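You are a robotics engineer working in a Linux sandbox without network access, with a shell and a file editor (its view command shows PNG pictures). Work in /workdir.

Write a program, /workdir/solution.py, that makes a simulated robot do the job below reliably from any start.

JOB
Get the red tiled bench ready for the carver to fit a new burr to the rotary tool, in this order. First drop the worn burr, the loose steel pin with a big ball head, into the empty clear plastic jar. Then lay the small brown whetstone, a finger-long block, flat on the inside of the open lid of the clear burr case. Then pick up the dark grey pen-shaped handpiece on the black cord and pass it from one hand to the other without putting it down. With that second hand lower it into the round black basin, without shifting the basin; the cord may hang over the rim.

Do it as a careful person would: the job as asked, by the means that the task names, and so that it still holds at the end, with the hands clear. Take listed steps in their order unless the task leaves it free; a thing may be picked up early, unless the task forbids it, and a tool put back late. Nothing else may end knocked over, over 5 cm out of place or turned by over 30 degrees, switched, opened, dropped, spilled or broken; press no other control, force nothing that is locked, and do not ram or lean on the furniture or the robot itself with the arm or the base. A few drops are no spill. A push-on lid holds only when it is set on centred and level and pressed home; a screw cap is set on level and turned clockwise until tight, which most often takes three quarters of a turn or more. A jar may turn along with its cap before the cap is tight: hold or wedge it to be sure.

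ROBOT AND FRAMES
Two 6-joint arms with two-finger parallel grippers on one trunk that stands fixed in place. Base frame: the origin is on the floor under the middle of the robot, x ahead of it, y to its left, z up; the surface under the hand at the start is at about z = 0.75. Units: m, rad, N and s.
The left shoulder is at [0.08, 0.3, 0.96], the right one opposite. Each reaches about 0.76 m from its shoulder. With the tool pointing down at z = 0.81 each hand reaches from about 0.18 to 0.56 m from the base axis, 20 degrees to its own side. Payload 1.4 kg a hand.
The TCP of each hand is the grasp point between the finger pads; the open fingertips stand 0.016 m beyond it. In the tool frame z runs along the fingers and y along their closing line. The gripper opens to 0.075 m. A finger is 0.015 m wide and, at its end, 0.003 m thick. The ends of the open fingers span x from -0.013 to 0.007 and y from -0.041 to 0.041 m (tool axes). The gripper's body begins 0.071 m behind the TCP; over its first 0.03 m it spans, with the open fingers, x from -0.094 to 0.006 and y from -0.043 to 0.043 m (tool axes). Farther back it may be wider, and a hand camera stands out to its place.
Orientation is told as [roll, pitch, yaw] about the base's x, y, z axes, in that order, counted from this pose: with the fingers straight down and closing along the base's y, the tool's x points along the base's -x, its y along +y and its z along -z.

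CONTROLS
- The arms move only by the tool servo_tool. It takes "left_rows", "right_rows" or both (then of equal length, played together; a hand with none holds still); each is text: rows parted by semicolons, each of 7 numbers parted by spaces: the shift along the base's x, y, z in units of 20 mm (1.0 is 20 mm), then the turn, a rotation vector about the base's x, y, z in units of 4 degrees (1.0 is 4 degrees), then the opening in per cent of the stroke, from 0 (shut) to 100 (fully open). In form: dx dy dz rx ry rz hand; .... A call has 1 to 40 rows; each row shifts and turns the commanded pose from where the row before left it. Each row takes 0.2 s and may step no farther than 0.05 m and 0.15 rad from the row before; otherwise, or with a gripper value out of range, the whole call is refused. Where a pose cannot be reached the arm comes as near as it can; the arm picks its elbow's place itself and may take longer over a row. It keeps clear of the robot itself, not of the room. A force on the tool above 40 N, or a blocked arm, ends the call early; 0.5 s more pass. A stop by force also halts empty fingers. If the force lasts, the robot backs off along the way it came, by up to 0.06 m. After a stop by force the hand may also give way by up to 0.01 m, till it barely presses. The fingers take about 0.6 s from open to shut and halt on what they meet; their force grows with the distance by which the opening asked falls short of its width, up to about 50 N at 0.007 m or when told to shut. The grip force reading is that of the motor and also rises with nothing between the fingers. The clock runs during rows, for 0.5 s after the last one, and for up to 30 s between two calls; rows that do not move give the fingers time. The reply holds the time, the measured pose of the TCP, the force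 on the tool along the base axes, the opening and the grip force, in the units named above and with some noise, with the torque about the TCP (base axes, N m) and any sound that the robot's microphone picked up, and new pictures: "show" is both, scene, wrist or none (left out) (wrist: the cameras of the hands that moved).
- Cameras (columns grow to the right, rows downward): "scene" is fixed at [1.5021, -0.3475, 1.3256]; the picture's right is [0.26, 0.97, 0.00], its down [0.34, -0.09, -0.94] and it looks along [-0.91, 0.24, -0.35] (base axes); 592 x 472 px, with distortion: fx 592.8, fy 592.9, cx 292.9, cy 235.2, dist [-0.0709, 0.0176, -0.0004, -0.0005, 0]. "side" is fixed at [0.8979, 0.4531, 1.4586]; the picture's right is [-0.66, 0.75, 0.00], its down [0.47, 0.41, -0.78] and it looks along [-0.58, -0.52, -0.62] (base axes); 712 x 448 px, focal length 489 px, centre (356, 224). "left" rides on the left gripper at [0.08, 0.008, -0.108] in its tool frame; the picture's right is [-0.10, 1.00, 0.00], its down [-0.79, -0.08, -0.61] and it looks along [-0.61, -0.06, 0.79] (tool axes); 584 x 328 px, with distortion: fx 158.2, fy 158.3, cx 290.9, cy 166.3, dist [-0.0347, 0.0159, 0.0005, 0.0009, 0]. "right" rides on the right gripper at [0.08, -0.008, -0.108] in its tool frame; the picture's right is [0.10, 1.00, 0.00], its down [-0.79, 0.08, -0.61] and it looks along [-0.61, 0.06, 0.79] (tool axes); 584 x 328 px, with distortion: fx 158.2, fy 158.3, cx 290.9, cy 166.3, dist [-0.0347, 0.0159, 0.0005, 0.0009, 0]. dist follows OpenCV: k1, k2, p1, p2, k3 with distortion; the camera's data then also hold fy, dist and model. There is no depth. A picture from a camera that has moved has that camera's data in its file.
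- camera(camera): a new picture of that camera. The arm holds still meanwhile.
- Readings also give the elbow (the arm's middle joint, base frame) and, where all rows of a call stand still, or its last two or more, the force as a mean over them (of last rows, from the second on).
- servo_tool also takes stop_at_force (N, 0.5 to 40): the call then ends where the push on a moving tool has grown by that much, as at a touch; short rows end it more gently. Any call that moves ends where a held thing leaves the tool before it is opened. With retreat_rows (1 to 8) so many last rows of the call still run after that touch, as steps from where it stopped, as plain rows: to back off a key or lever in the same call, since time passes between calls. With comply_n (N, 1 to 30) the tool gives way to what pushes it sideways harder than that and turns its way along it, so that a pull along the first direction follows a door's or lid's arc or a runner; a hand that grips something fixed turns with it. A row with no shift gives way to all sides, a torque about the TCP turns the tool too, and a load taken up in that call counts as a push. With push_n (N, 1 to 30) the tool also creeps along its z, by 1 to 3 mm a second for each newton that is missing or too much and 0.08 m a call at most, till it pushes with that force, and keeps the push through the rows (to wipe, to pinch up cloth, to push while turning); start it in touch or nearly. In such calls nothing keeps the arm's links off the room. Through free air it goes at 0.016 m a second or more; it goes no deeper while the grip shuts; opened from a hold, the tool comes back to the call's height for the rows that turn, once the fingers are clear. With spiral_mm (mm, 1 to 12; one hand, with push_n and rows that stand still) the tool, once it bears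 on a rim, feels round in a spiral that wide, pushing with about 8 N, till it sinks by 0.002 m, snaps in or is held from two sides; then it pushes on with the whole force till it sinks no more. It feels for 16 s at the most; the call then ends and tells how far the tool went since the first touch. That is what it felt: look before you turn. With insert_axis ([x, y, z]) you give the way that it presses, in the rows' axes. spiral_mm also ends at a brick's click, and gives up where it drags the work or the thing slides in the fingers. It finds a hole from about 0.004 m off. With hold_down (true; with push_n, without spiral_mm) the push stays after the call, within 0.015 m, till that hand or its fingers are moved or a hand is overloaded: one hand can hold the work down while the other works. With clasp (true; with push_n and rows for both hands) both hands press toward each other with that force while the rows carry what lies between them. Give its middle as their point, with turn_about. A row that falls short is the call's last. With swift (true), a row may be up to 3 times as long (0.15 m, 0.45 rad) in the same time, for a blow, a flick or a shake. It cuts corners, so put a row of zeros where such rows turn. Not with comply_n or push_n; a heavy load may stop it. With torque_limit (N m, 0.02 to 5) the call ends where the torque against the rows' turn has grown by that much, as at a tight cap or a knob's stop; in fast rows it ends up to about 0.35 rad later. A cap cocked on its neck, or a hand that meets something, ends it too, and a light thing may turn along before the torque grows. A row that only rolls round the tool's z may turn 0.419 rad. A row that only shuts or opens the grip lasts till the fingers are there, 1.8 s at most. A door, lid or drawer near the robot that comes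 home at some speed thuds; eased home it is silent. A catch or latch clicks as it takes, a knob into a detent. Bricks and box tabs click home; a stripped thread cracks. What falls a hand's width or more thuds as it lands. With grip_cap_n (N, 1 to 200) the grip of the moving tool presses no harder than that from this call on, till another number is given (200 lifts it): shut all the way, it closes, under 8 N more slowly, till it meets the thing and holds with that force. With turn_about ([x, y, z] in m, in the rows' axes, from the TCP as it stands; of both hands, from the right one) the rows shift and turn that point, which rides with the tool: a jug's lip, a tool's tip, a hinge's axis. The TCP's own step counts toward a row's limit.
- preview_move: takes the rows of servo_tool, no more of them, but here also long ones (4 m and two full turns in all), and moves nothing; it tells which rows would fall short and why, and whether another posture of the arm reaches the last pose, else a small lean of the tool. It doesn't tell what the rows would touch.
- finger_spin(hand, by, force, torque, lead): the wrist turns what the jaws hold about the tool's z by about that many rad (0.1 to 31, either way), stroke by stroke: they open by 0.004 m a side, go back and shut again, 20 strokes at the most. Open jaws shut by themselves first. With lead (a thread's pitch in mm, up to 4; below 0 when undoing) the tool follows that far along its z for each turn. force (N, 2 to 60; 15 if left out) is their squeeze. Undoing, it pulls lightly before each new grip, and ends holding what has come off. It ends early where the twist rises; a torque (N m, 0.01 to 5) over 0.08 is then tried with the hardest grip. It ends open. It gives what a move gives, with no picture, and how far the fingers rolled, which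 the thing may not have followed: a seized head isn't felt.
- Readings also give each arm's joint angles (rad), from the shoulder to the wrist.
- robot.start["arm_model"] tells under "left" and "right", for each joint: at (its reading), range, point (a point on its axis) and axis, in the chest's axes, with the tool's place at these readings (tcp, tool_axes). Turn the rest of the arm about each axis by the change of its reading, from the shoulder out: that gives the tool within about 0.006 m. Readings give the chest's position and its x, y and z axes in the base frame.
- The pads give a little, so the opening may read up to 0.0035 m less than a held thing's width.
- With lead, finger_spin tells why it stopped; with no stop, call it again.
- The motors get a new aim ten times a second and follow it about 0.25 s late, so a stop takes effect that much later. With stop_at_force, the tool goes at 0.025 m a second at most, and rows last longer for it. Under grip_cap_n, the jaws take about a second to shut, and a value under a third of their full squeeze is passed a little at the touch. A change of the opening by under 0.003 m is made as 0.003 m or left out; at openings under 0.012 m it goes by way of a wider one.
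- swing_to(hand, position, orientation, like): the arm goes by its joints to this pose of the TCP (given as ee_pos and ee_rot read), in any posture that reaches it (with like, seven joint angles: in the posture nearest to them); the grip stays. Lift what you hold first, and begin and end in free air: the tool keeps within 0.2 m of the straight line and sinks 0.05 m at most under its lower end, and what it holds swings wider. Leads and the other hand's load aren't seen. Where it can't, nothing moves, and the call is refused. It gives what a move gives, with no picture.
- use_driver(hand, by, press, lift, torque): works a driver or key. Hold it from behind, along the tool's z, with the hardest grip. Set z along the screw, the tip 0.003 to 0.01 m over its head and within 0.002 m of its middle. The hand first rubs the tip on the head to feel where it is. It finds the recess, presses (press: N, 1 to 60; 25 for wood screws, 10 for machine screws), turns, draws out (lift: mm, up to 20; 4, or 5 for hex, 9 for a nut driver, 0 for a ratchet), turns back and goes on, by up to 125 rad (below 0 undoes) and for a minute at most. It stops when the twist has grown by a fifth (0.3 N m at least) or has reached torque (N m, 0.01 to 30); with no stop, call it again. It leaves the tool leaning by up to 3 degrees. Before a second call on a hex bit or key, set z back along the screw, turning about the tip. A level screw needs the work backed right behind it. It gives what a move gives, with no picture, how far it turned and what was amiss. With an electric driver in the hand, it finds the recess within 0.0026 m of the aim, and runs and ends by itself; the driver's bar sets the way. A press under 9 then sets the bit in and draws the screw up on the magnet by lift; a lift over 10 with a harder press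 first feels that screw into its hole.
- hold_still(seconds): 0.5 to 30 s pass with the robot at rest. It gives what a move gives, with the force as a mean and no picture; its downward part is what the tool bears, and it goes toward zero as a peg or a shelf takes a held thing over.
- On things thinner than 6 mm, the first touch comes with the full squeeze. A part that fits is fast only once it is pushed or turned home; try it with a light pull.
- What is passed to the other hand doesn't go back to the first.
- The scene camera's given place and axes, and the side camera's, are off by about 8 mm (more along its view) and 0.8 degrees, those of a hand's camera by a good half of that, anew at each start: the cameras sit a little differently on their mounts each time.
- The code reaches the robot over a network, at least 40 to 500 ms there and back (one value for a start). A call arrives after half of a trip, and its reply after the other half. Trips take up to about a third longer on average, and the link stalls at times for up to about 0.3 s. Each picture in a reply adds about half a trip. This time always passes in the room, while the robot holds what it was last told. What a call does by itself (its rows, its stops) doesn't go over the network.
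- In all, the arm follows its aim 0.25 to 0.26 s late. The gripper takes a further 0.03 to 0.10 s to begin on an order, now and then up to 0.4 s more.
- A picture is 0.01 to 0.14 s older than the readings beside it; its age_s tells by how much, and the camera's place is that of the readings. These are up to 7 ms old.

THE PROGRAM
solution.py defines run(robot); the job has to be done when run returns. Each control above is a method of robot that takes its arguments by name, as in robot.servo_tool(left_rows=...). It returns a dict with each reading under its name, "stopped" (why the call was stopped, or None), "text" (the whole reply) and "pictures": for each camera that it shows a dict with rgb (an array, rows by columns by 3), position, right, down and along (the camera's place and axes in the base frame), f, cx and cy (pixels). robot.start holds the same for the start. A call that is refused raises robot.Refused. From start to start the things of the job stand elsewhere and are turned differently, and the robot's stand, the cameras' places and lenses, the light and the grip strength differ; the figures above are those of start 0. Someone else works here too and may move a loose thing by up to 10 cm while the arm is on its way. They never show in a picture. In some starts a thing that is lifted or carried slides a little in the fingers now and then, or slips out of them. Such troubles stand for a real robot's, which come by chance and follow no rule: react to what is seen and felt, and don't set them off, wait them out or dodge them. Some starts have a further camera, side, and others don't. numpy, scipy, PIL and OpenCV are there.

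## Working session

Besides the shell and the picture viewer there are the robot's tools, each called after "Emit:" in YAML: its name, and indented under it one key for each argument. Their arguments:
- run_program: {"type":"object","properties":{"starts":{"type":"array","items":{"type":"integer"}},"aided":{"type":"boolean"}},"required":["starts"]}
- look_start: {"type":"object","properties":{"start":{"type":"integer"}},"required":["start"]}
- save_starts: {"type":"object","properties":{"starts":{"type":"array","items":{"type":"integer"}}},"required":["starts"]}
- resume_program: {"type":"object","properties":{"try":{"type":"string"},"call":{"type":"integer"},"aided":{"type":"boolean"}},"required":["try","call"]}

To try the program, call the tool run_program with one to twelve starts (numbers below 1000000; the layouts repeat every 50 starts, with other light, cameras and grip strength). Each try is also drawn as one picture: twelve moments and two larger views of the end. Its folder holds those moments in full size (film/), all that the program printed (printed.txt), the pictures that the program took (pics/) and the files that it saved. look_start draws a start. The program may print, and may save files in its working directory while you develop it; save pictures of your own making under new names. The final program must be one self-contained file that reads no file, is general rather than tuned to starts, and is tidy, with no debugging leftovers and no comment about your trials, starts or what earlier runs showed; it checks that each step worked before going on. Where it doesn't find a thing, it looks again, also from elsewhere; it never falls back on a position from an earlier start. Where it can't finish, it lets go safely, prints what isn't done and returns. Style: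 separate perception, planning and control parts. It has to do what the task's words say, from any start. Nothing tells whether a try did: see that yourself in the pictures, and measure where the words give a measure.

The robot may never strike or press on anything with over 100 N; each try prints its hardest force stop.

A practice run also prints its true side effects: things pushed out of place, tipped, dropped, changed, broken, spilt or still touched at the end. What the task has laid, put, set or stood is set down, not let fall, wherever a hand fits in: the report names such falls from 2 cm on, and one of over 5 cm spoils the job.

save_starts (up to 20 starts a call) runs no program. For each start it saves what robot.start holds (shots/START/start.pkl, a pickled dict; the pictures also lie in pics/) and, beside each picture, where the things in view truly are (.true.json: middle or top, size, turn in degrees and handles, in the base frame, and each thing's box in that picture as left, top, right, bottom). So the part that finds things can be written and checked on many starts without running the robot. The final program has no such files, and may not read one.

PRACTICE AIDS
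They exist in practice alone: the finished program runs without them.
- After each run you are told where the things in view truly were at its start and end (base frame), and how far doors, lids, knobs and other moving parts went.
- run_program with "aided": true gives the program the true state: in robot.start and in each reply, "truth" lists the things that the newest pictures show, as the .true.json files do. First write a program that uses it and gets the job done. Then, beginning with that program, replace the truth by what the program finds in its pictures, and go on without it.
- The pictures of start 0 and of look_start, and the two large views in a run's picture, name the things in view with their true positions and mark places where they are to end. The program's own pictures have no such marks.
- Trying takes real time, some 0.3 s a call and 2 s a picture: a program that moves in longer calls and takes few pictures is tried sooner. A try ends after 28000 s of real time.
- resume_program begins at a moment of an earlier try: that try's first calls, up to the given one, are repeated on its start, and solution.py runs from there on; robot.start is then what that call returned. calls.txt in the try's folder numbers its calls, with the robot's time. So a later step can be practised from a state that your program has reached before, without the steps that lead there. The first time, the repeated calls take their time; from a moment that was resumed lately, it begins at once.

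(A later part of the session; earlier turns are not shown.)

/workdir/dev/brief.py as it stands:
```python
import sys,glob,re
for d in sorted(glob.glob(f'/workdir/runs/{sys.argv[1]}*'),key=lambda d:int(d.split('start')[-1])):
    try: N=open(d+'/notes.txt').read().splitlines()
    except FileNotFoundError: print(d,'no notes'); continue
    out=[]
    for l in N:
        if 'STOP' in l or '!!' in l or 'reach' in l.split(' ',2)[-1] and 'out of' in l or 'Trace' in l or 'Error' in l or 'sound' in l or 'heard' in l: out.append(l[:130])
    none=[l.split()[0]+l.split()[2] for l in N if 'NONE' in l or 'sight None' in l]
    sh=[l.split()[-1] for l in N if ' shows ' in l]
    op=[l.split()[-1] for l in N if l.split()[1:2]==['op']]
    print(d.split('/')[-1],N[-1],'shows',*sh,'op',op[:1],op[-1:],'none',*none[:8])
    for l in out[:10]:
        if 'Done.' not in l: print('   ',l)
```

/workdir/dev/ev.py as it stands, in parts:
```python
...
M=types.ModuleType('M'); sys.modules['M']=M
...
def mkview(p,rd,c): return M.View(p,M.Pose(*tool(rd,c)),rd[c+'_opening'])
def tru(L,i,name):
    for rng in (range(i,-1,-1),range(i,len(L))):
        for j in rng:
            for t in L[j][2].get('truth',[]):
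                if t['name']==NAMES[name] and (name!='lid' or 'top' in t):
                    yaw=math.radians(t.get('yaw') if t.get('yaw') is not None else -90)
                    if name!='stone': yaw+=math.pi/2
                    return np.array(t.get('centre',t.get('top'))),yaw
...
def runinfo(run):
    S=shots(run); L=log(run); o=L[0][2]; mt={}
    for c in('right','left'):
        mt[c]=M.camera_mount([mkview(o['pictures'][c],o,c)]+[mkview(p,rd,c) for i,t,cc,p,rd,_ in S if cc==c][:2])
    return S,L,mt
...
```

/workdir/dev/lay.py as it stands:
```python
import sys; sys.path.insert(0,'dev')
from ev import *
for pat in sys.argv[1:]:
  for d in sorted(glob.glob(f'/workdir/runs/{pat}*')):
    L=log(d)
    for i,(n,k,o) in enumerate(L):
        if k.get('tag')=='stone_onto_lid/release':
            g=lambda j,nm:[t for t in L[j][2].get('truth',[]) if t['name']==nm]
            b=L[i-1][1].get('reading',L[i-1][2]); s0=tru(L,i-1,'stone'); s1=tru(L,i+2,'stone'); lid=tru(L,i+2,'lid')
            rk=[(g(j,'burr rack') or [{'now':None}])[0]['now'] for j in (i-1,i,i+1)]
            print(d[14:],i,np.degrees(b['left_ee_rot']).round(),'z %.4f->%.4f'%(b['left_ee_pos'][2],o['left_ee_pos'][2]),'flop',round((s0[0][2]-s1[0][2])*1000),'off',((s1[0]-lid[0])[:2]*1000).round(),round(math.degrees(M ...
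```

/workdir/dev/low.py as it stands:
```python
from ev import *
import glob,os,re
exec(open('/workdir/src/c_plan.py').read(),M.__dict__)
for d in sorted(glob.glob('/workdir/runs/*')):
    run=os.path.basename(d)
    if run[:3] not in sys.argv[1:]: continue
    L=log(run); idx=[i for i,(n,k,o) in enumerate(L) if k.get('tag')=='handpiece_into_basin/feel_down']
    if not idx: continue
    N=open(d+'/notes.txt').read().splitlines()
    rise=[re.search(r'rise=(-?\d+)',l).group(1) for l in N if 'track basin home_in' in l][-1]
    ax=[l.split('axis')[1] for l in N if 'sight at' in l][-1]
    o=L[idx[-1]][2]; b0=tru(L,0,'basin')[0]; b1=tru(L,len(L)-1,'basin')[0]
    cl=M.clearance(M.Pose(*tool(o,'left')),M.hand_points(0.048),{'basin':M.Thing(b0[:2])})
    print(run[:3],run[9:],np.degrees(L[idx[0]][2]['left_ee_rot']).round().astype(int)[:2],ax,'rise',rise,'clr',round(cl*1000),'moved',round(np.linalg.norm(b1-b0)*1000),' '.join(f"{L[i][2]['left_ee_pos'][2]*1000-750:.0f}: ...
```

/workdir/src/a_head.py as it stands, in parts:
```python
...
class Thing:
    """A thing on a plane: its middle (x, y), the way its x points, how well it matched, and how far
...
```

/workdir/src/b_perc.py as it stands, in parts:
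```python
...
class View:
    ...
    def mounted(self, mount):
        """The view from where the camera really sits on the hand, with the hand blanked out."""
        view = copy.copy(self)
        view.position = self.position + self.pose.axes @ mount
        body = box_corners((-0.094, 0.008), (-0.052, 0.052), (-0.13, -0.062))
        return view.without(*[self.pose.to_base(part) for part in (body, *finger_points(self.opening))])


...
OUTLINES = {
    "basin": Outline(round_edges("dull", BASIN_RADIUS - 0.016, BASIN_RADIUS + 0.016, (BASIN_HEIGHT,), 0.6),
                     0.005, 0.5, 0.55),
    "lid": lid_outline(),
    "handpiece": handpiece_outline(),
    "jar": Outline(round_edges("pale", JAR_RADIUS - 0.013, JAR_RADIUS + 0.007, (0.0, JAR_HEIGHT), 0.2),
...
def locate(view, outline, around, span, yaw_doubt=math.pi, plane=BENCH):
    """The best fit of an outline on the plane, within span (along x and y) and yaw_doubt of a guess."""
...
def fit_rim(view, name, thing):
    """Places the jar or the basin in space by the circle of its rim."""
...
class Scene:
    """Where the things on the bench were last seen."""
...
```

```bash
cd /workdir; cat src/d_ctrl.py src/e_job.py
```

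```text
# ----------------------------------------------------------------------------------------------
# Control
# ----------------------------------------------------------------------------------------------

class Link:
    """The robot, with its newest readings."""

    def __init__(self, robot):
        self.robot = robot
        self.reading = robot.start

    def servo(self, **arguments):
        try:
            self.reading = self.robot.servo_tool(**arguments)
        except self.robot.Refused as refusal:
            raise Setback(f"a move was refused: {refusal}")
        return self.reading


class Arm:
    """One arm. It keeps count of the commanded pose (aim), which the soft joints follow with a lag."""

    ROW_TURN = 0.11
    FULL_SQUEEZE = 200

    def __init__(self, link, side):
        self.link, self.side = link, side
        self.name = "left" if side > 0 else "right"
        start = link.robot.start
        self.reach = Reach(start["arm_model"][self.name], start["chest position"])
        self.aim = self.pose
        self.asked_opening = self.opening
        self.squeeze = self.FULL_SQUEEZE
        self.mount = np.zeros(3)
        self.grip = None
        self.held = None

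    @property
    def pose(self):
        reading = self.link.reading
        axes = Rotation.from_euler("xyz", reading[f"{self.name}_ee_rot"]).as_matrix() @ DOWN
        return Pose(np.array(reading[f"{self.name}_ee_pos"]), axes)

    @property
    def height(self):
        return self.pose.position[2]

    @property
    def opening(self):
        return self.link.reading[f"{self.name}_opening"]

    @property
    def holding(self):
        """Whether the fingers still stand as far apart as the thing that they took is wide."""
        return self.grip is not None and self.grip.widths[0] <= self.opening <= self.grip.widths[1]

    def view_of(self, reply):
        return View(reply["pictures"][self.name], self.pose, self.opening)

    def snapshot(self):
        return self.view_of(self.link.robot.camera(camera=self.name))

    def look(self):
        return self.snapshot().mounted(self.mount)

    def _row(self, shift=np.zeros(3), rotation=np.zeros(3)):
        numbers = [*(shift / 0.02), *(np.degrees(rotation) / 4), np.clip(100 * self.asked_opening / STROKE, 0, 100)]
        return " ".join(f"{number:.4f}" for number in numbers)

    def _play(self, rows):
        """Plays rows; returns why they were cut short, or None."""
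        reply = self.link.servo(**{f"{self.name}_rows": ";".join(rows)}, grip_cap_n=self.squeeze)
        trouble = reply["stopped"] or next((line for line in reply["text"].splitlines() if "out of reach" in line), None)
        if trouble:
            self.aim = self.pose
        return trouble

    def follow(self, poses, step):
        """Leads the aim through the poses, by step (m) a row; returns why it was cut short, or None."""
        path = [self.aim]
        for goal in map(self.reach.short_of_stretch, poses):
            start = path[-1]
            (lean0, yaw0), (lean1, yaw1) = lean_and_yaw(start.axes), lean_and_yaw(goal.axes)
            angle = np.linalg.norm(lean1 - lean0) + abs(yaw1 - yaw0)
            count = math.ceil(max(np.linalg.norm(goal.position - start.position) / step, angle / self.ROW_TURN) - 1e-6)
            path += [start.towards(goal, (k + 1) / count) for k in range(count)]
        rows = [self._row(b.position - a.position, turn_vector(b.axes @ a.axes.T)) for a, b in zip(path, path[1:])]
        for first in range(0, len(rows), 39):
            trouble = self._play(rows[first:first + 39] + [self._row()])
            if trouble:
                return trouble
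        self.aim = path[-1]
        return None

    def move(self, *poses, step=0.01):
        trouble = self.follow(poses, step)
        if trouble and "out of reach" not in trouble:
            raise Setback(f"the {self.name} arm stopped: {trouble}")

    def corrected(self, goal):
        """The aim that would bring the tool to the goal if its lag stayed as it is."""
        pose = self.pose
        return Pose(self.aim.position + goal.position - pose.position, goal.axes @ pose.axes.T @ self.aim.axes)

    def settle(self, goal, within=0.002, rounds=3):
        """Goes to a goal nearby and corrects the lag until the readings show the tool there."""
        for _ in range(rounds):
            pose = self.pose
            if (np.linalg.norm(goal.position - pose.position) < within
                    and np.linalg.norm(turn_vector(goal.axes @ pose.axes.T)) < 0.025):
                break
            self.move(self.corrected(goal))

    def pass_through(self, poses, step=0.025):
        """Goes through poses in free air, making up for how far the arm sags under a load."""
        sag = max(0.0, self.aim.position[2] - self.height) if self.holding else 0.0
        *way, goal = [pose.shifted(sag * UP) for pose in poses]
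        self.move(*map(self.reach.eased, way), goal, step=step)

    def travel(self, goal, height=SAFE_Z):
        """Up, across at a height that clears what is on the bench, and down to the goal."""
        first, last = (pose.raised_to(height) for pose in (self.pose if self.holding else self.aim, goal))
        self.pass_through([first.towards(last, share) for share in np.linspace(0, 1, 5)] + [goal])

    def is_near(self, goal):
        pose = self.pose
        return (np.linalg.norm((goal.position - pose.position)[:2]) < 0.03
                and np.linalg.norm(turn_vector(goal.axes @ pose.axes.T)) < 0.5)

    def set_opening(self, opening):
        self.asked_opening = opening
        self._play([self._row()] * 5)

    def close_on(self, grip, held):
        """Shuts the fingers on a thing whose frame in the tool's is held."""
        self.set_opening(0.0)
        self.grip, self.held = grip, held
        self.check_hold()

    def check_hold(self):
        if not self.holding:
            raise Setback(f"the {self.grip.name} isn't in the {self.name} hand")

    def release(self):
        opening = self.grip.release
        self.grip = self.held = None
        self.set_opening(opening)
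        self.squeeze = self.FULL_SQUEEZE

    def feel_down(self, goal, spare=0.02, load=0.0, give=math.inf):
        """Lowers the tool through the goal, by spare at the most, till something bears it.

        load is the weight (N) of what the hand holds, give how far that may yield in the fingers once it is borne.
        """
        self.move(self.corrected(goal.raised_to(min(goal.position[2] + 0.012, self.height))), step=0.008)
        stalled, borne_from = 0, -math.inf
        while self.height > goal.position[2] - spare:
            before, aim = self.height, self.aim
            if not stalled and before > goal.position[2] + 0.002:
                aim = aim.towards(self.corrected(Pose(at_height(goal.position, before), self.pose.axes)), 0.6)
            if self.follow([aim.shifted(-0.003 * UP)], 0.002):
                return
            stalled = stalled + 1 if before - self.height < 0.0008 else 0
            borne = self.link.reading[f"{self.name}_wrist_force"][2] > 3.0 - load
            borne_from = max(borne_from, self.height) if borne else -math.inf
            if stalled >= (2 if borne else 9) or self.height < min(borne_from - give, goal.position[2] + 0.004):
                self.move(self.aim.shifted(0.003 * UP))
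                return
        raise Setback(f"the {self.name} hand felt nothing where the surface should be")


# ----------------------------------------------------------------------------------------------
# The job
# ----------------------------------------------------------------------------------------------

class Job:
    """The steps. Each may be called again after a setback, and then goes on from how things stand."""

    LOOKS = 6
    AGREEMENT = 0.008
    SEATING_SQUEEZE = 6
    OTHER_VANTAGES = [(0.0, 0.0, 0.0), (-0.08, 0.0, 0.02), (0.0, -0.1, 0.02), (0.0, 0.1, 0.02), (0.08, 0.0, 0.02)]

    def __init__(self, robot):
        link = Link(robot)
        self.arms = {side: Arm(link, side) for side in (-1, 1)}
        self.start_views = {side: arm.view_of(robot.start) for side, arm in self.arms.items()}
        self.scene = Scene()
        self.surveys = {side: 0 for side in self.arms}
        self.second_hand = None
        self.offers = []
        self.passed = False

    def arm_near(self, name):
        return self.arms[1 if self.scene.things[name].xy[1] > 0 else -1]

    def rest(self, arm):
        arm.travel(plan_rest(arm.side), height=BENCH_Z + 0.18)

    def approach(self, arm, goal):
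        """Goes to a goal; the whetstone, which is heavy and breaks, is carried no higher than it has to be."""
        if arm.is_near(goal):
            arm.move(arm.corrected(goal), step=0.015)
        elif arm.grip is STONE_GRIP:
            points = np.vstack([hand_points(arm.opening), arm.held.to_base(bulk_points("stone"))])
            arm.pass_through(plan_low_carry(arm.pose, goal, points, self.scene.others("stone")), step=0.02)
        else:
            arm.travel(goal)

    # Looking

    def survey_with(self, arm):
        views = []
        for pose in plan_survey(arm.side, arm.reach, self.surveys[arm.side]):
            arm.travel(pose)
            views.append(arm.snapshot())
        self.surveys[arm.side] += 1
        self.rest(arm)
        return views

    def survey(self):
        """Finds how the cameras sit on the hands, and where the things are."""
        views = {}
        for side, arm in self.arms.items():
            arm.set_opening(STROKE)
            taken = self.survey_with(arm)
            arm.mount = camera_mount([self.start_views[side]] + taken)
            views[side] = [view.mounted(arm.mount) for view in taken]
        for name in OUTLINES:
            holder = {"burr": "jar", "stone": "lid"}.get(name)
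            sides = [self.arm_near(holder).side] if holder in self.scene.things else views
            self.scene.search(name, [view for side in sides for view in views[side]])
        missing = [name for name in OUTLINES if name not in self.scene.things and name != "bottle"]
        if missing:
            raise Setback("not found: " + ", ".join(missing))

    def spot(self, arm, name):
        """Looks for a thing from above where it was, then from around there, then all over the bench."""
        for shift in self.OTHER_VANTAGES:
            arm.travel(plan_vantage(name, self.scene.things[name], arm.reach, shift))
            if self.scene.track(name, arm.look()):
                return True
        return self.scene.search(name, [view.mounted(arm.mount) for view in self.survey_with(arm)])

    def find(self, arm, name):
        if not self.spot(arm, name):
            raise Setback(f"the {name} is nowhere to be seen")

    def confirm(self, arm, name, holder, in_place):
        """Looks from several sides for a thing in its holder, and failing that on the bench around it."""
        for shift in self.OTHER_VANTAGES[:4]:
            arm.travel(plan_vantage(holder, self.scene.things[holder], arm.reach, shift))
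            view = arm.look()
            if self.scene.track(holder, view) and in_place(view):
                return
        if self.spot(arm, name):
            raise Setback(f"the {name} has missed the {holder}")
        print(f"The {name} can't be made out at the {holder}, but it isn't on the bench either.")

    def home_in(self, arm, name, plan, vantage, look):
        """Plans a pose for a thing and looks from close to it, until two looks in a row agree."""
        goal = plan(self.scene.things[name])
        leeway = np.array([0.014 if name in ("stone", "handpiece") else self.AGREEMENT, self.AGREEMENT])
        for _ in range(self.LOOKS):
            self.approach(arm, arm.reach.eased(vantage(goal)))
            before, held = self.scene.things[name], arm.held
            thing = self.scene.track(name, look())
            if held is not None:
                goal = goal @ held @ arm.held.inverse
            if thing is None:
                self.find(arm, name)
                goal = plan(self.scene.things[name])
                continue
            swung = abs(wrapped(thing.yaw - before.yaw, math.pi)) > 0.2
            goal = plan(thing) if swung or thing.apart(before) > 0.02 else carried_along(goal, before, thing)
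            shift = before.on().to_local(thing.on().position)[:2]
            if not swung and np.linalg.norm(shift / leeway) < 1:
                return goal
            leeway = leeway * 1.15
        raise Setback(f"the looks at the {name} don't agree")

    def check_unmoved(self, name, view, leeway):
        if self.scene.has_left(name, view, leeway):
            raise Setback(f"the {name} has moved")

    def look_past_load(self, arm):
        """A view with the held thing blanked out, after noting how far it has slid in the fingers."""
        arm.check_hold()
        view = arm.look()
        arm.held = slid_in_hand(view, arm.grip.name, arm.held)
        return view.without((view.pose @ arm.held).to_base(bulk_points(arm.grip.name)))

    # Picking

    def pick(self, arm, grip):
        name = grip.name
        self.find(arm, name)
        grasp = self.home_in(arm, name, lambda thing: plan_grasp(grip, thing, arm.reach, self.scene.others(name, "burr")),
                             lambda goal: plan_close_look(grip, goal, self.scene.things[name]), arm.look)
        thing = self.scene.things[name]
        arm.set_opening(grip.opening)
        arm.settle(grasp.shifted(grip.look_from[2] * UP))
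        arm.feel_down(grasp)
        self.check_unmoved(name, arm.look(), 0.02 if name != "handpiece" else 0.05)
        arm.close_on(grip, in_hand(grasp, thing))
        arm.move(arm.aim.shifted(0.035 * UP), step=0.008)
        self.look_past_load(arm)

    def recover(self):
        """After a setback: an empty hand opens and withdraws, and what it lost is looked for below it."""
        if all(arm.holding for arm in self.arms.values()):
            self.leave_handpiece_to(self.second_hand)
        for arm in sorted(self.arms.values(), key=lambda arm: arm.holding):
            if arm.holding:
                arm.move(arm.reach.eased(arm.aim.shifted(0.035 * UP)))
                continue
            if arm.grip:
                self.scene.things[arm.grip.name].xy = (arm.pose @ arm.held).position[:2]
                arm.release()
            arm.move(arm.reach.eased(arm.aim.backed_off(0.04)))
            arm.set_opening(STROKE)
            self.rest(arm)

    def let_go(self):
        """Sets down what is still held where it was taken from, and withdraws the hands."""
        for arm in self.arms.values():
            if arm.holding:
                grip = arm.grip
                spot = plan_grasp(grip, self.scene.things[grip.name], arm.reach, {})
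                arm.travel(spot.shifted(0.04 * UP))
                arm.feel_down(spot, spare=0.03)
                arm.release()
        self.recover()

    # The steps

    def burr_into_jar(self):
        arm = self.arm_near("jar")
        if not arm.holding:
            self.pick(arm, BURR_GRIP)
        self.find(arm, "jar")
        drop = self.home_in(arm, "jar", lambda jar: plan_burr_drop(arm.held, jar, arm.reach, self.scene.others("jar")),
                            lambda goal: goal.shifted((0.015, 0, 0.05)), lambda: self.look_past_load(arm))
        arm.settle(drop.shifted(0.035 * UP))
        arm.settle(drop, within=0.005, rounds=2)
        self.check_unmoved("jar", self.look_past_load(arm), 0.015)
        arm.release()
        arm.move(arm.aim.shifted(0.04 * UP))
        seen = self.scene.burr_in_jar(arm.look())
        arm.set_opening(STROKE)
        self.scene.things["burr"].xy = self.scene.things["jar"].xy
        if not seen:
            self.confirm(arm, "burr", "jar", self.scene.burr_in_jar)
        del self.scene.things["burr"]
        self.rest(arm)

    def stone_onto_lid(self):
        things = self.scene.things
        arm = self.arm_near("lid")
        if not arm.holding:
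            self.find(arm, "lid")
            if self.scene.stone_on_lid(arm.look()):
                return self.rest(arm)
            self.pick(arm, STONE_GRIP)
        arm.squeeze = arm.FULL_SQUEEZE
        lay = self.home_in(arm, "lid",
                           lambda lid: plan_stone_laying(arm.held, lid, arm.reach, self.scene.others("stone")),
                           lambda goal: beside_lid(goal, things["lid"]), lambda: self.look_past_load(arm))
        arm.settle(beside_lid(lay, things["lid"]), within=0.005, rounds=1)
        arm.move(arm.corrected(lay.shifted(0.022 * UP)), step=0.015)
        bed = lay @ arm.held
        bed = bed.shifted(0.7 * self.scene.lid_end_offset(self.look_past_load(arm)))
        arm.squeeze = self.SEATING_SQUEEZE
        arm.feel_down(bed @ arm.held.inverse)
        self.check_unmoved("lid", self.look_past_load(arm), 0.02)
        things["stone"] = Thing(things["lid"].xy, things["lid"].yaw + math.pi / 2)
        arm.release()
        arm.move(arm.reach.eased(arm.aim.shifted(0.05 * UP)))
        arm.set_opening(STROKE)
        self.confirm(arm, "stone", "lid", self.scene.stone_on_lid)
        self.rest(arm)

    def reach_for(self, giver, taker):
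        """Brings the second hand's open fingers round the handpiece, sighting it anew at each stage."""
        handpiece = giver.pose @ giver.held
        taker.travel(plan_take(handpiece, taker.side).backed_off(TAKE_STANDOFFS[0]), height=BENCH_Z + 0.2)
        taker.set_opening(MIDDLE_GRIP.opening)
        span = 0.045
        for standoff in TAKE_STANDOFFS + (0.0,) * 3:
            taker.settle(plan_take(handpiece, taker.side).backed_off(standoff), within=0.003 + 0.1 * standoff)
            giver.check_hold()
            seen = sight_handpiece(taker.look(), handpiece, span)
            if seen is None:
                if span > 0.02 and standoff < TAKE_STANDOFFS[0]:
                    break
                continue
            handpiece, span = seen, 0.018
            offset = taker.pose.to_local(plan_take(handpiece, taker.side).position)
            if (np.abs(offset) < (0.005, 0.004, 0.006)).all():
                return handpiece
        raise Setback("the second hand can't make out the handpiece")

    def pass_handpiece(self, giver, taker):
        things = self.scene.things
        offer = plan_offer(giver.held, things["handpiece"], taker.side, giver.reach, taker.reach,
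                           self.scene.others("handpiece"), self.offers)
        self.offers.append(offer)
        giver.move(giver.reach.eased(giver.corrected(giver.pose.raised_to(BENCH_Z + 0.1))))
        giver.move(giver.reach.eased(giver.corrected(offer.shifted(0.02 * UP))), step=0.012)
        giver.settle(offer, within=0.004)
        giver.check_hold()
        handpiece = self.reach_for(giver, taker)
        taker.close_on(MIDDLE_GRIP, taker.pose.inverse @ squared_up(handpiece, taker.pose))
        giver.move(giver.aim.towards(giver.pose, 0.6))
        taker.move(taker.aim.shifted(0.012 * UP))
        taker.check_hold()
        self.leave_handpiece_to(taker)
        taker.check_hold()

    def leave_handpiece_to(self, taker):
        giver = self.arms[-taker.side]
        giver.release()
        self.passed = True
        giver.move(giver.aim.backed_off(0.07))
        self.rest(giver)

    def handpiece_into_basin(self):
        things = self.scene.things
        if self.second_hand is None:
            self.second_hand = self.arms[1 if things["basin"].xy[1] > things["handpiece"].xy[1] else -1]
        taker = self.second_hand
        giver = self.arms[-taker.side]
        if not self.passed:
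            if not giver.holding:
                self.pick(giver, REAR_GRIP)
            self.pass_handpiece(giver, taker)
        elif not taker.holding:
            self.find(taker, "basin")
            if self.scene.handpiece_in_basin(taker.look()):
                print("The handpiece has slipped into the basin.")
                return self.rest(taker)
            self.pick(taker, MIDDLE_GRIP)
        lowered = self.home_in(taker, "basin", lambda basin: plan_lowering(taker.held, basin, taker.reach, {"basin": basin}),
                               lambda goal: goal.shifted((0.02, 0, 0.125)), lambda: self.look_past_load(taker))
        taker.settle(lowered.shifted(0.1 * UP), within=0.004, rounds=2)
        taker.move(taker.corrected(lowered.shifted(0.055 * UP)), step=0.008)
        taker.settle(lowered.shifted(0.045 * UP), within=0.003, rounds=2)
        taker.move(taker.corrected(lowered.shifted(0.025 * UP)), step=0.008)
        taker.feel_down(lowered, load=1.7, give=0.003)
        taker.check_hold()
        taker.release()
        taker.move(taker.reach.eased(taker.aim.shifted(0.08 * axes_along(taker.pose.axes[:, 1], UP)[:, 2])))
        taker.set_opening(STROKE)
        things["handpiece"] = Thing(things["basin"].xy)
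        self.confirm(taker, "handpiece", "basin", self.scene.handpiece_in_basin)
        self.rest(taker)


def attempt(what, action):
    """Whether an action went through without a setback."""
    try:
        action()
    except Setback as setback:
        print(f"Setback in {what}: {setback}.")
        return False
    return True


def run(robot):
    job = Job(robot)
    steps = [("finding the things", job.survey),
             ("dropping the burr into the jar", job.burr_into_jar),
             ("laying the whetstone on the lid", job.stone_onto_lid),
             ("passing the handpiece and lowering it into the basin", job.handpiece_into_basin)]
    for index, (what, step) in enumerate(steps):
        for _ in range(6):
            if attempt(what, step):
                break
            attempt("withdrawing", job.recover)
        else:
            attempt("letting go", job.let_go)
            print("Not done: " + "; ".join(what for what, _ in steps[index:]) + ".")
            return
    print("Done.")
```

```bash
cd /workdir/dev; python brief.py 017 | cut -c1-220; python low.py 017 | cut -c1-220; python hh.py 017| cut -c1-220; python lay.py 017| cut -c1-220
```

```text
017_start6 time 259.7 calls 168 shows 1.0 False:0.37 True:0.99 1.0 op ['0.0281'] ['0.0255'] none
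017_start20 time 276.6 calls 190 shows 1.0 False:0.26 False:0.32 True:0.94 0.99 op ['0.0281'] ['0.0263'] none
    72 STOP stone_onto_lid/home_in/approach stopped in row 16 (left hand): the held thing left the tool; the commanded pose is now the
    72 !! Setback in laying the whetstone on the lid: the left arm stopped: stopped in row 16 (left hand): the held thing left the too
017_start22 time 237.5 calls 162 shows 0.99 False:0.39 True:0.98 1.0 op ['0.0282'] ['0.0254'] none
017_start52 time 234.0 calls 156 shows 1.0 False:0.31 True:0.98 1.0 op ['0.0283'] ['0.0254'] none
017_start56 time 255.2 calls 164 shows 1.0 False:0.35 True:0.99 0.99 op ['0.0281'] ['0.0254'] none
017_start69 time 291.0 calls 163 shows 1.0 False:0.38 True:0.99 1.0 op ['0.0281'] ['0.0254'] none
017_start74 time 252.9 calls 176 shows 1.0 False:0.41 False:0.75 True:0.73 1.0 op ['0.0283'] ['0.0255'] none
017_start77 time 352.1 calls 191 shows 1.0 False:0.35 True:0.95 1.0 op ['0.0281'] ['0.0256'] none 20jar
    20 !! Setback in finding the things: not found: jar.
017 20 [  0 -32]  [1. 9.] rise 9 clr 25 moved 0 51:0 50:-1 45:-0 42:-1 41:-1 38:-1 37:2 37:2 37:3 37:3
017 22 [  0 -33]  [-1. 10.] rise 1 clr 24 moved 0 46:-1 43:-0 40:-0 37:-0 33:-0 32:1 32:3 32:4 32:2
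017 52 [  0 -34]  [-0. 10.] rise 4 clr 20 moved 0 50:0 48:-0 44:-0 41:-1 38:-0 36:1 35:2 35:3 35:2
017 56 [  0 -33]  [ 1. 10.] rise -8 clr 19 moved 0 33:0 32:0 29:-1 27:0 26:1 26:3 25:3 25:3
017 6 [  0 -35]  [-0. 11.] rise -11 clr 10 moved 0 34:0 31:-0 28:-0 26:2 26:1 25:2 24:4 22:4 19:4 19:2
017 69 [  0 -33]  [ 1. 10.] rise -1 clr 22 moved 0 44:-1 42:-1 39:-0 35:-1 33:1 33:1 32:3 33:2
017 74 [ -1 -35]  [-0. 12.] rise -0 clr 23 moved 0 45:-1 41:0 39:-0 35:0 33:1 33:1 33:2 33:2
017 77 [  0 -34]  [ 1. 10.] rise 3 clr 27 moved 0 48:-1 45:0 42:0 39:-0 37:1 37:2 36:3 36:2
017_start20 pushed [ 0. -0.  0.] close [ 0. -0.  0.] gap 31 [-30. -31. -16.] [  7.  33. -37.] tcp [-69.  14.  16.] rot [ 64. -11. -21.]
017_start22 pushed [-0.  0. -1.] close [ 0. -0.  0.] gap 12 [-33. -31. -19.] [  6.  25. -16.] tcp [-52. -14.   5.] rot [ 65. -13. -25.]
017_start52 pushed [ 0. -0. -0.] close [ 0. -0. -0.] gap 30 [-36. -31. -22.] [  7.  33. -37.] tcp [-68.  10.   8.] rot [62. -4. -7.]
017_start56 pushed [1. 0. 0.] close [ 0.  0. -0.] gap 23 [-28. -31. -13.] [ 6. 19.  2.] tcp [-53. -20.  19.] rot [ 63.  -6. -11.]
017_start6 pushed [ 0.  0. -0.] close [-0.  0.  1.] gap 24 [-28. -31. -13.] [  5.  23. -10.] tcp [-54. -15.  18.] rot [ 63.  -6. -11.]
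017_start69 pushed [ 0. -0. -0.] close [ 0. -0. -1.] gap 8 [-36. -31. -22.] [  6.  27. -22.] tcp [-55.  -5.  -1.] rot [ 66. -15. -29.]
017_start74 pushed [0. 0. 0.] close [ 0. -0. -1.] gap 10 [-36. -31. -22.] [  6.  25. -16.] tcp [-57. -11.   1.] rot [ 66. -14. -29.]
017_start77 pushed [ 0. -0. -0.] close [ 0. -0.  0.] gap 17 [-30. -31. -16.] [  6.  26. -19.] tcp [-55.  -8.  11.] rot [ 65. -12. -25.]
017_start20 122 [  0. -12. -89.] z 0.7746->0.7731 flop 1 off [-2.  0.] 0 [38.6, 38.5, 38.4] F 5.7
017_start22 93 [  0. -12. -87.] z 0.7723->0.7703 flop 0 off [-4. -2.] 1 [38.7, 38.6, 38.6] F 5.0
017_start52 87 [  1. -12. -92.] z 0.7742->0.7747 flop 0 off [-2.  0.] -2 [38.7, 38.5, 38.5] F 4.2
017_start56 95 [  1. -12. -83.] z 0.7681->0.7673 flop 1 off [-6.  5.] 3 [38.6, 37.1, 37.1] F 3.4
017_start6 98 [  2. -13. -83.] z 0.7708->0.7678 flop 1 off [-6.  4.] 5 [38.6, 38.1, 38.1] F 4.4
017_start69 91 [  0. -28. -90.] z 0.7695->0.7689 flop 0 off [-4. -6.] 3 [38.6, 37.6, 37.6] F 3.7
017_start74 107 [  1. -12. -89.] z 0.7742->0.7749 flop 0 off [1. 0.] 1 [38.6, 38.6, 38.6] F 4.9
017_start77 122 [  0. -12. -85.] z 0.7703->0.7704 flop 0 off [-1.  1.] 3 [38.6, 38.6, 38.5] F 4.7
```

```bash
cd /workdir/dev; cat ev.py; cat tail.py; ls ../runs/017_start77 ../runs/017_start77/pics | head -40
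```

```text
import sys,time,math,functools,types; sys.path.insert(0,'/workdir/dev')
from common import *
M=types.ModuleType('M'); sys.modules['M']=M
exec(''.join(open(f'/workdir/src/{n}.py').read() for n in('a_head','b_perc')),M.__dict__)
NAMES={'burr':'round burr','jar':'plastic jar','stone':'small whetstone','lid':'burr case lid','handpiece':'rotary handpiece','basin':'black rubber basin','bottle':'glue bottle'}
def mkview(p,rd,c): return M.View(p,M.Pose(*tool(rd,c)),rd[c+'_opening'])
def tru(L,i,name):
    for rng in (range(i,-1,-1),range(i,len(L))):
        for j in rng:
            for t in L[j][2].get('truth',[]):
                if t['name']==NAMES[name] and (name!='lid' or 'top' in t):
                    yaw=math.radians(t.get('yaw') if t.get('yaw') is not None else -90)
                    if name!='stone': yaw+=math.pi/2
                    return np.array(t.get('centre',t.get('top'))),yaw
def draw(view,outline,th,col=(0,255,0),im=None,plane=None):
    im=view.picture['rgb'].copy() if im is None else im
    F=th.on(plane or M.BENCH)
    for e in outline.edges:
        for z in e.levels:
            P=(e.inner+e.outer)/2
            for u,v in view.pixels(F.to_base(np.c_[P,np.full(len(P),z)])):
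                if abs(u)<2000 and abs(v)<2000: cv2.circle(im,(int(round(u)),int(round(v))),0,col,-1)
    return im
@functools.lru_cache(4)
def runinfo(run):
    S=shots(run); L=log(run); o=L[0][2]; mt={}
    for c in('right','left'):
        mt[c]=M.camera_mount([mkview(o['pictures'][c],o,c)]+[mkview(p,rd,c) for i,t,cc,p,rd,_ in S if cc==c][:2])
    return S,L,mt
def getview(run,tag,c,n=0):
    S,L,mt=runinfo(run)
    i,t,cc,p,rd,_=[x for x in S if (x[1]==tag or x[0]==tag) and (c is None or x[2]==c)][n]
    return mkview(p,rd,cc).mounted(mt[cc]),L,i
RUNS5=[f'005_start{s}' for s in (0,2,3,6,10,19,22,26)]
def allviews(runs):
    for run in runs:
        S,L,mt=runinfo(run)
        for i,t,cc,p,rd,_ in S:
            if cc in('left','right'): yield run,i,t,mkview(p,rd,cc).mounted(mt[cc]),L


# ---- development only ----
import pickle, traceback, sys
NOTES = open('notes.txt', 'w')
def note(*a): NOTES.write(' '.join(map(str, a)) + '\n'); NOTES.flush()
TN = {'burr':'round burr','jar':'plastic jar','stone':'small whetstone','lid':'burr case lid','handpiece':'rotary handpiece','basin':'black rubber basin','bottle':'glue bottle'}
class Rec:
    def __init__(s, robot):
        s.r = robot; s.log = [('start', {}, robot.start)]; s.Refused = robot.Refused; s.start = robot.start; s.last = robot.start
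    def __getattr__(s, n):
        f = getattr(s.r, n)
        def g(**k):
            out = f(**k)
            fr = sys._getframe(1); names = []
            while fr: names.append(fr.f_code.co_name); fr = fr.f_back
            names = [x for x in names if hasattr(Job, x) or x in ('feel_down', 'close_on', 'release')]
            k = dict(k, tag='/'.join(reversed(names)))
            if n == 'camera': k['reading'] = {a: b for a, b in s.last.items() if a not in ('pictures', 'text', 'truth', 'arm_model')}
            else: s.last = out
            s.log.append((n, k, out))
            if out.get('stopped'): note(len(s.log) - 1, 'STOP', k['tag'], out['stopped'])
            for line in out['text'].splitlines():
                if 'out of reach' in line or 'sound' in line or 'heard' in line: note(len(s.log) - 1, k['tag'], line[:150])
            return out
        return g
    def truth(s, name):
        for n, k, o in reversed(s.log):
            for t in o.get('truth', []):
                if t['name'] == TN[name] and (name != 'lid' or 'top' in t):
                    yaw = math.radians(t.get('yaw') if t.get('yaw') is not None else -90) + (name != 'stone') * math.pi / 2
                    return np.array(t.get('centre', t.get('top'))), yaw
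_run = run
def run(robot):
    r = Rec(robot)
    def err(name, th):
        t = r.truth(name)
        if th is None: return 'NONE'
        txt = f'{th.xy.round(3)} {math.degrees(th.yaw):.0f} s={th.score:.2f} rise={th.rise*1000:.0f}'
        if t is None: return txt
        per = OUTLINES[name].period
        return txt + f' err={((th.xy - t[0][:2]) * 1000).round()} {math.degrees(wrapped(th.yaw - t[1], per)) if per else 0:.0f}'
    tr, se, sl, sh, bj, cm = Scene.track, Scene.search, slid_in_hand, sight_handpiece, Scene.burr_in_jar, camera_mount
    def track(s, name, *a):
        th = tr(s, name, *a); note(len(r.log) - 1, 'track', name, r.log[-1][1]['tag'].split('/', 1)[-1], err(name, th)); return th
    def search(s, name, *a):
        ok = se(s, name, *a); note(len(r.log) - 1, 'search', name, err(name, s.things[name] if ok else None)); return ok
    def slid(v, name, held):
        h = sl(v, name, held); name == 'handpiece' and note(len(r.log) - 1, 'op', v.opening); name != 'handpiece' and note(len(r.log) - 1, 'slid', name, (h.position * 1000).round(), 'by', round(float(held.to_local(h.position)[0] * 1000), 1) if h is not held else 'unseen', 'op', v.opening); return h
    def sight(v, guess, span):
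        p = sh(v, guess, span); t = r.truth('handpiece'); S = (MIDDLE_GRIP.station, 0, PEN_RADIUS)
        note(len(r.log) - 1, 'sight', None if p is None else f'at {(v.pose.to_local(p.to_base(S)) * 1000).round()} moved {((p.to_base(S) - guess.to_base(S)) @ v.pose.axes * 1000).round()} axis {np.degrees(p.axes[:, 0] @ v.pose.axes).round()[1:]}'); return p
    sol = Scene.stone_on_lid
    def onlid(s, v):
        floor = s.things["lid"].on() @ Pose(LID_FLOOR * UP, slant(math.pi / 2))
        st = locate(v, STONE_ON_LID, Thing(np.zeros(2)), 0.022, 0.8, floor)
        ok = sol(s, v); note(len(r.log) - 1, 'shows lid', (st.xy * 1000).round(), round(math.degrees(st.yaw)), f'{ok}:{st.score:.2f}'); return ok
    Scene.stone_on_lid = onlid
    leo = Scene.lid_end_offset
    def lend(s, v):
        o = leo(s, v); note(len(r.log) - 1, 'lidend', (o * 1000).round()); return o
    Scene.lid_end_offset = lend
    def shw(v, o, f, span, yd):
        sc = locate(v, o, Thing(np.zeros(2)), span, yd, f).score
        note(len(r.log) - 1, 'shows', [k for k, x in globals().items() if x is o][0], round(sc, 2)); return sc >= o.least_score
    globals()['shows'] = shw
    def mount(v):
        m = cm(v); note('mount', (m * 1000).round(1)); return m
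    Scene.track, Scene.search = track, search
    globals().update(slid_in_hand=slid, sight_handpiece=sight, camera_mount=mount)
    def prnt(*a): note(len(r.log) - 1, '!!', *a); __builtins__['print'](*a) if isinstance(__builtins__, dict) else __builtins__.print(*a)
    globals()['print'] = prnt
    try: _run(r)
    except Exception: traceback.print_exc(); note(traceback.format_exc())
    finally:
        note('time', r.last['time_s'], 'calls', len(r.log))
        pickle.dump(r.log, open('log.pkl', 'wb'))
../runs/017_start77:
calls.txt
film
film.png
log.pkl
notes.txt
pics
printed.txt
solution.py

../runs/017_start77/pics:
000_left.json
000_left.png
000_right.json
000_right.png
000_scene.json
000_scene.png
000_side.json
000_side.png
003_right.json
003_right.png
006_right.json
006_right.png
008_right.json
008_right.png
011_right.json
011_right.png
016_left.json
016_left.png
019_left.json
019_left.png
021_left.json
021_left.png
024_left.json
024_left.png
037_right.json
037_right.png
040_right.json
040_right.png
042_right.json
```

```bash
cd /workdir/dev; head -24 ../runs/017_start77/notes.txt; cat > t_jar77.py <<'E'
from ev import *
import cv2
run='017_start77'
S,L,mt=runinfo(run)
ims=[]
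for i,t,cc,p,rd,_ in S:
    if cc=='right' and i<22:
        v=mkview(p,rd,cc).mounted(mt[cc])
        tr=tru(L,i,'jar')[0]
        sc=M.Scene()
        around=M.Thing(np.array([0.46,v.position[1]]))
        th=M.locate(v,M.OUTLINES['jar'],around,0.28)
        th2=M.fit_rim(v,'jar',th)
        n=M.locate(v,M.OUTLINES['jar'],M.Thing(tr[:2]),0.02); n2=M.fit_rim(v,'jar',n)
        print(i,tr.round(3),'wide',th.xy.round(3),round(th.score,2),round(th2.score,2),'near',n.xy.round(3),round(n.score,2),round(n2.score,2))
        ims.append(p['rgb'])
cv2.imwrite('g1.png',np.vstack([np.hstack(ims[:2]),np.hstack(ims[2:4])])[...,::-1])
E
python t_jar77.py
```

```text
mount [ 1.6 -1.2  2.9]
mount [ 6.3  3.2 -3.1]
20 search basin [0.522 0.118] 0 s=0.91 rise=3 err=[ 2. -2.] 0
20 search lid [0.511 0.328] 3 s=0.99 rise=0 err=[-2. -2.] 3
20 search handpiece [ 0.538 -0.107] -3 s=0.86 rise=0 err=[-2.  3.] -3
20 search jar NONE
20 search bottle [0.43  0.529] 0 s=0.92 rise=0 err=[-20. -21.] 0
20 search stone [0.396 0.315] 41 s=0.98 rise=0 err=[-3. -9.] 4
20 search burr [ 0.409 -0.059] 1 s=0.98 rise=0 err=[ 3. 11.] 1
20 !! Setback in finding the things: not found: jar.
mount [ 1.7 -1.2  2.8]
mount [ 6.7  3.  -3.3]
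46 search basin [0.533 0.122] 0 s=0.91 rise=4 err=[13.  2.] 0
46 search lid [0.514 0.33 ] 3 s=0.97 rise=0 err=[ 1. -0.] 3
46 search handpiece [ 0.55  -0.108] -3 s=0.86 rise=0 err=[10.  2.] -3
46 search jar [ 0.502 -0.247] 0 s=0.88 rise=3 err=[2. 3.] 0
46 search bottle [0.431 0.537] 0 s=0.93 rise=0 err=[-19. -13.] 0
46 search stone [0.397 0.318] 41 s=0.97 rise=0 err=[-2. -6.] 4
46 search burr [ 0.412 -0.059] 2 s=0.96 rise=0 err=[ 6. 11.] 2
48 track burr pick/find/spot [ 0.404 -0.06 ] 0 s=0.98 rise=0 err=[-2. 10.] 0
50 track burr pick/home_in [ 0.405 -0.062] 1 s=0.99 rise=0 err=[-1.  8.] 1
64 slid burr [ 1. -0. 16.] by -2.8 op 0.0015
66 track jar find/spot [ 0.499 -0.248] 0 s=0.86 rise=2 err=[-1.  2.] 0
68 slid burr [ 2. -0. 16.] by -1.6 op 0.0015
3 [ 0.5   -0.25   0.753] wide [ 0.247 -0.348] 0.7 0.41 near [ 0.507 -0.25 ] 0.62 0.54
5 [ 0.5   -0.25   0.753] wide [ 0.494 -0.252] 0.62 0.49 near [ 0.494 -0.252] 0.62 0.49
7 [ 0.5   -0.25   0.753] wide [0.626 0.041] 0.73 0.37 near [ 0.511 -0.246] 0.7 0.72
9 [ 0.5   -0.25   0.753] wide [ 0.504 -0.248] 0.73 0.57 near [ 0.504 -0.248] 0.73 0.57
```

View /workdir/dev/g1.png

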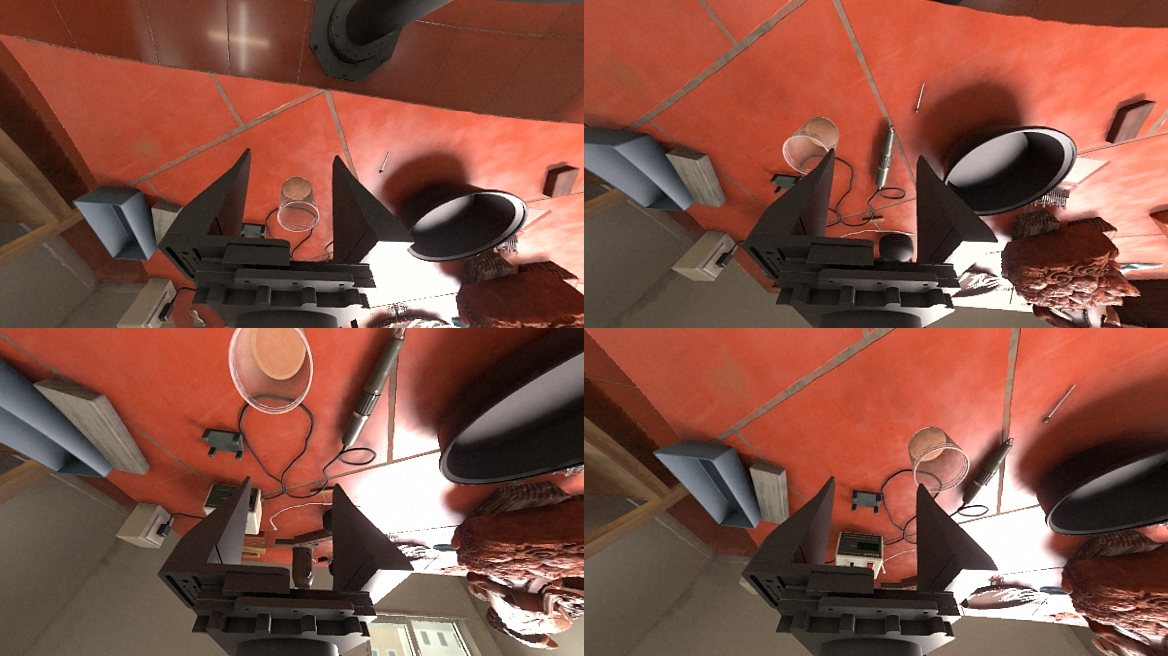

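```bash
cd /workdir; ls runs | awk -F'_start' '{print $1, $2}' | awk '{a[$2%50]=a[$2%50]" "$1":"$2} END{for(k in a) print k, a[k]}' | sort -n | cut -c1-150; awk 'length>120{print FILENAME":"FNR": "length}' src/*.py; python -m pyflakes --version; python -m flake8 --version; python -m pylint --version
```

```text
0  005:0 006:50 007:50 008:50 016:0
1  003:1 004:1 009:1 010:1
2  005:2 016:2 017:52
3  005:3 016:3
4  009:4 010:4
5  009:5
6  005:6 006:56 007:56 008:56 016:6 017:56 017:6
7  009:7 010:7 011:7 012:7 015:7 016:57
8  009:8
9  009:9
10  005:10 016:10
11  010:11
12  010:12
13  010:13
14  010:14 011:14 012:14
15  010:15 011:15 012:15 015:15
16  011:16
17  011:17
18  011:18
19  004:19 005:19 012:19 017:69
20  012:20 015:20 017:20
21  012:21
22  005:22 015:22 017:22
23  012:23
24  013:24 017:74
25  013:25
26  005:26 013:26 014:26 015:26 016:26
27  013:27 017:77
28  013:28
29  013:29
30  013:30 014:30 015:30
31  013:31
32  013:32 014:32 015:32 016:32
33  012:33
34  013:34
35  015:35
src/b_perc.py:217: 122
src/b_perc.py:333: 124
src/b_perc.py:397: 121
src/c_plan.py:26: 124
src/c_plan.py:154: 125
src/c_plan.py:208: 124
src/c_plan.py:244: 126
src/c_plan.py:274: 124
src/d_ctrl.py:75: 121
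src/e_job.py:129: 122
src/e_job.py:274: 125
python3.13: No module named pyflakes
python3.13: No module named flake8
python3.13: No module named pylint
```

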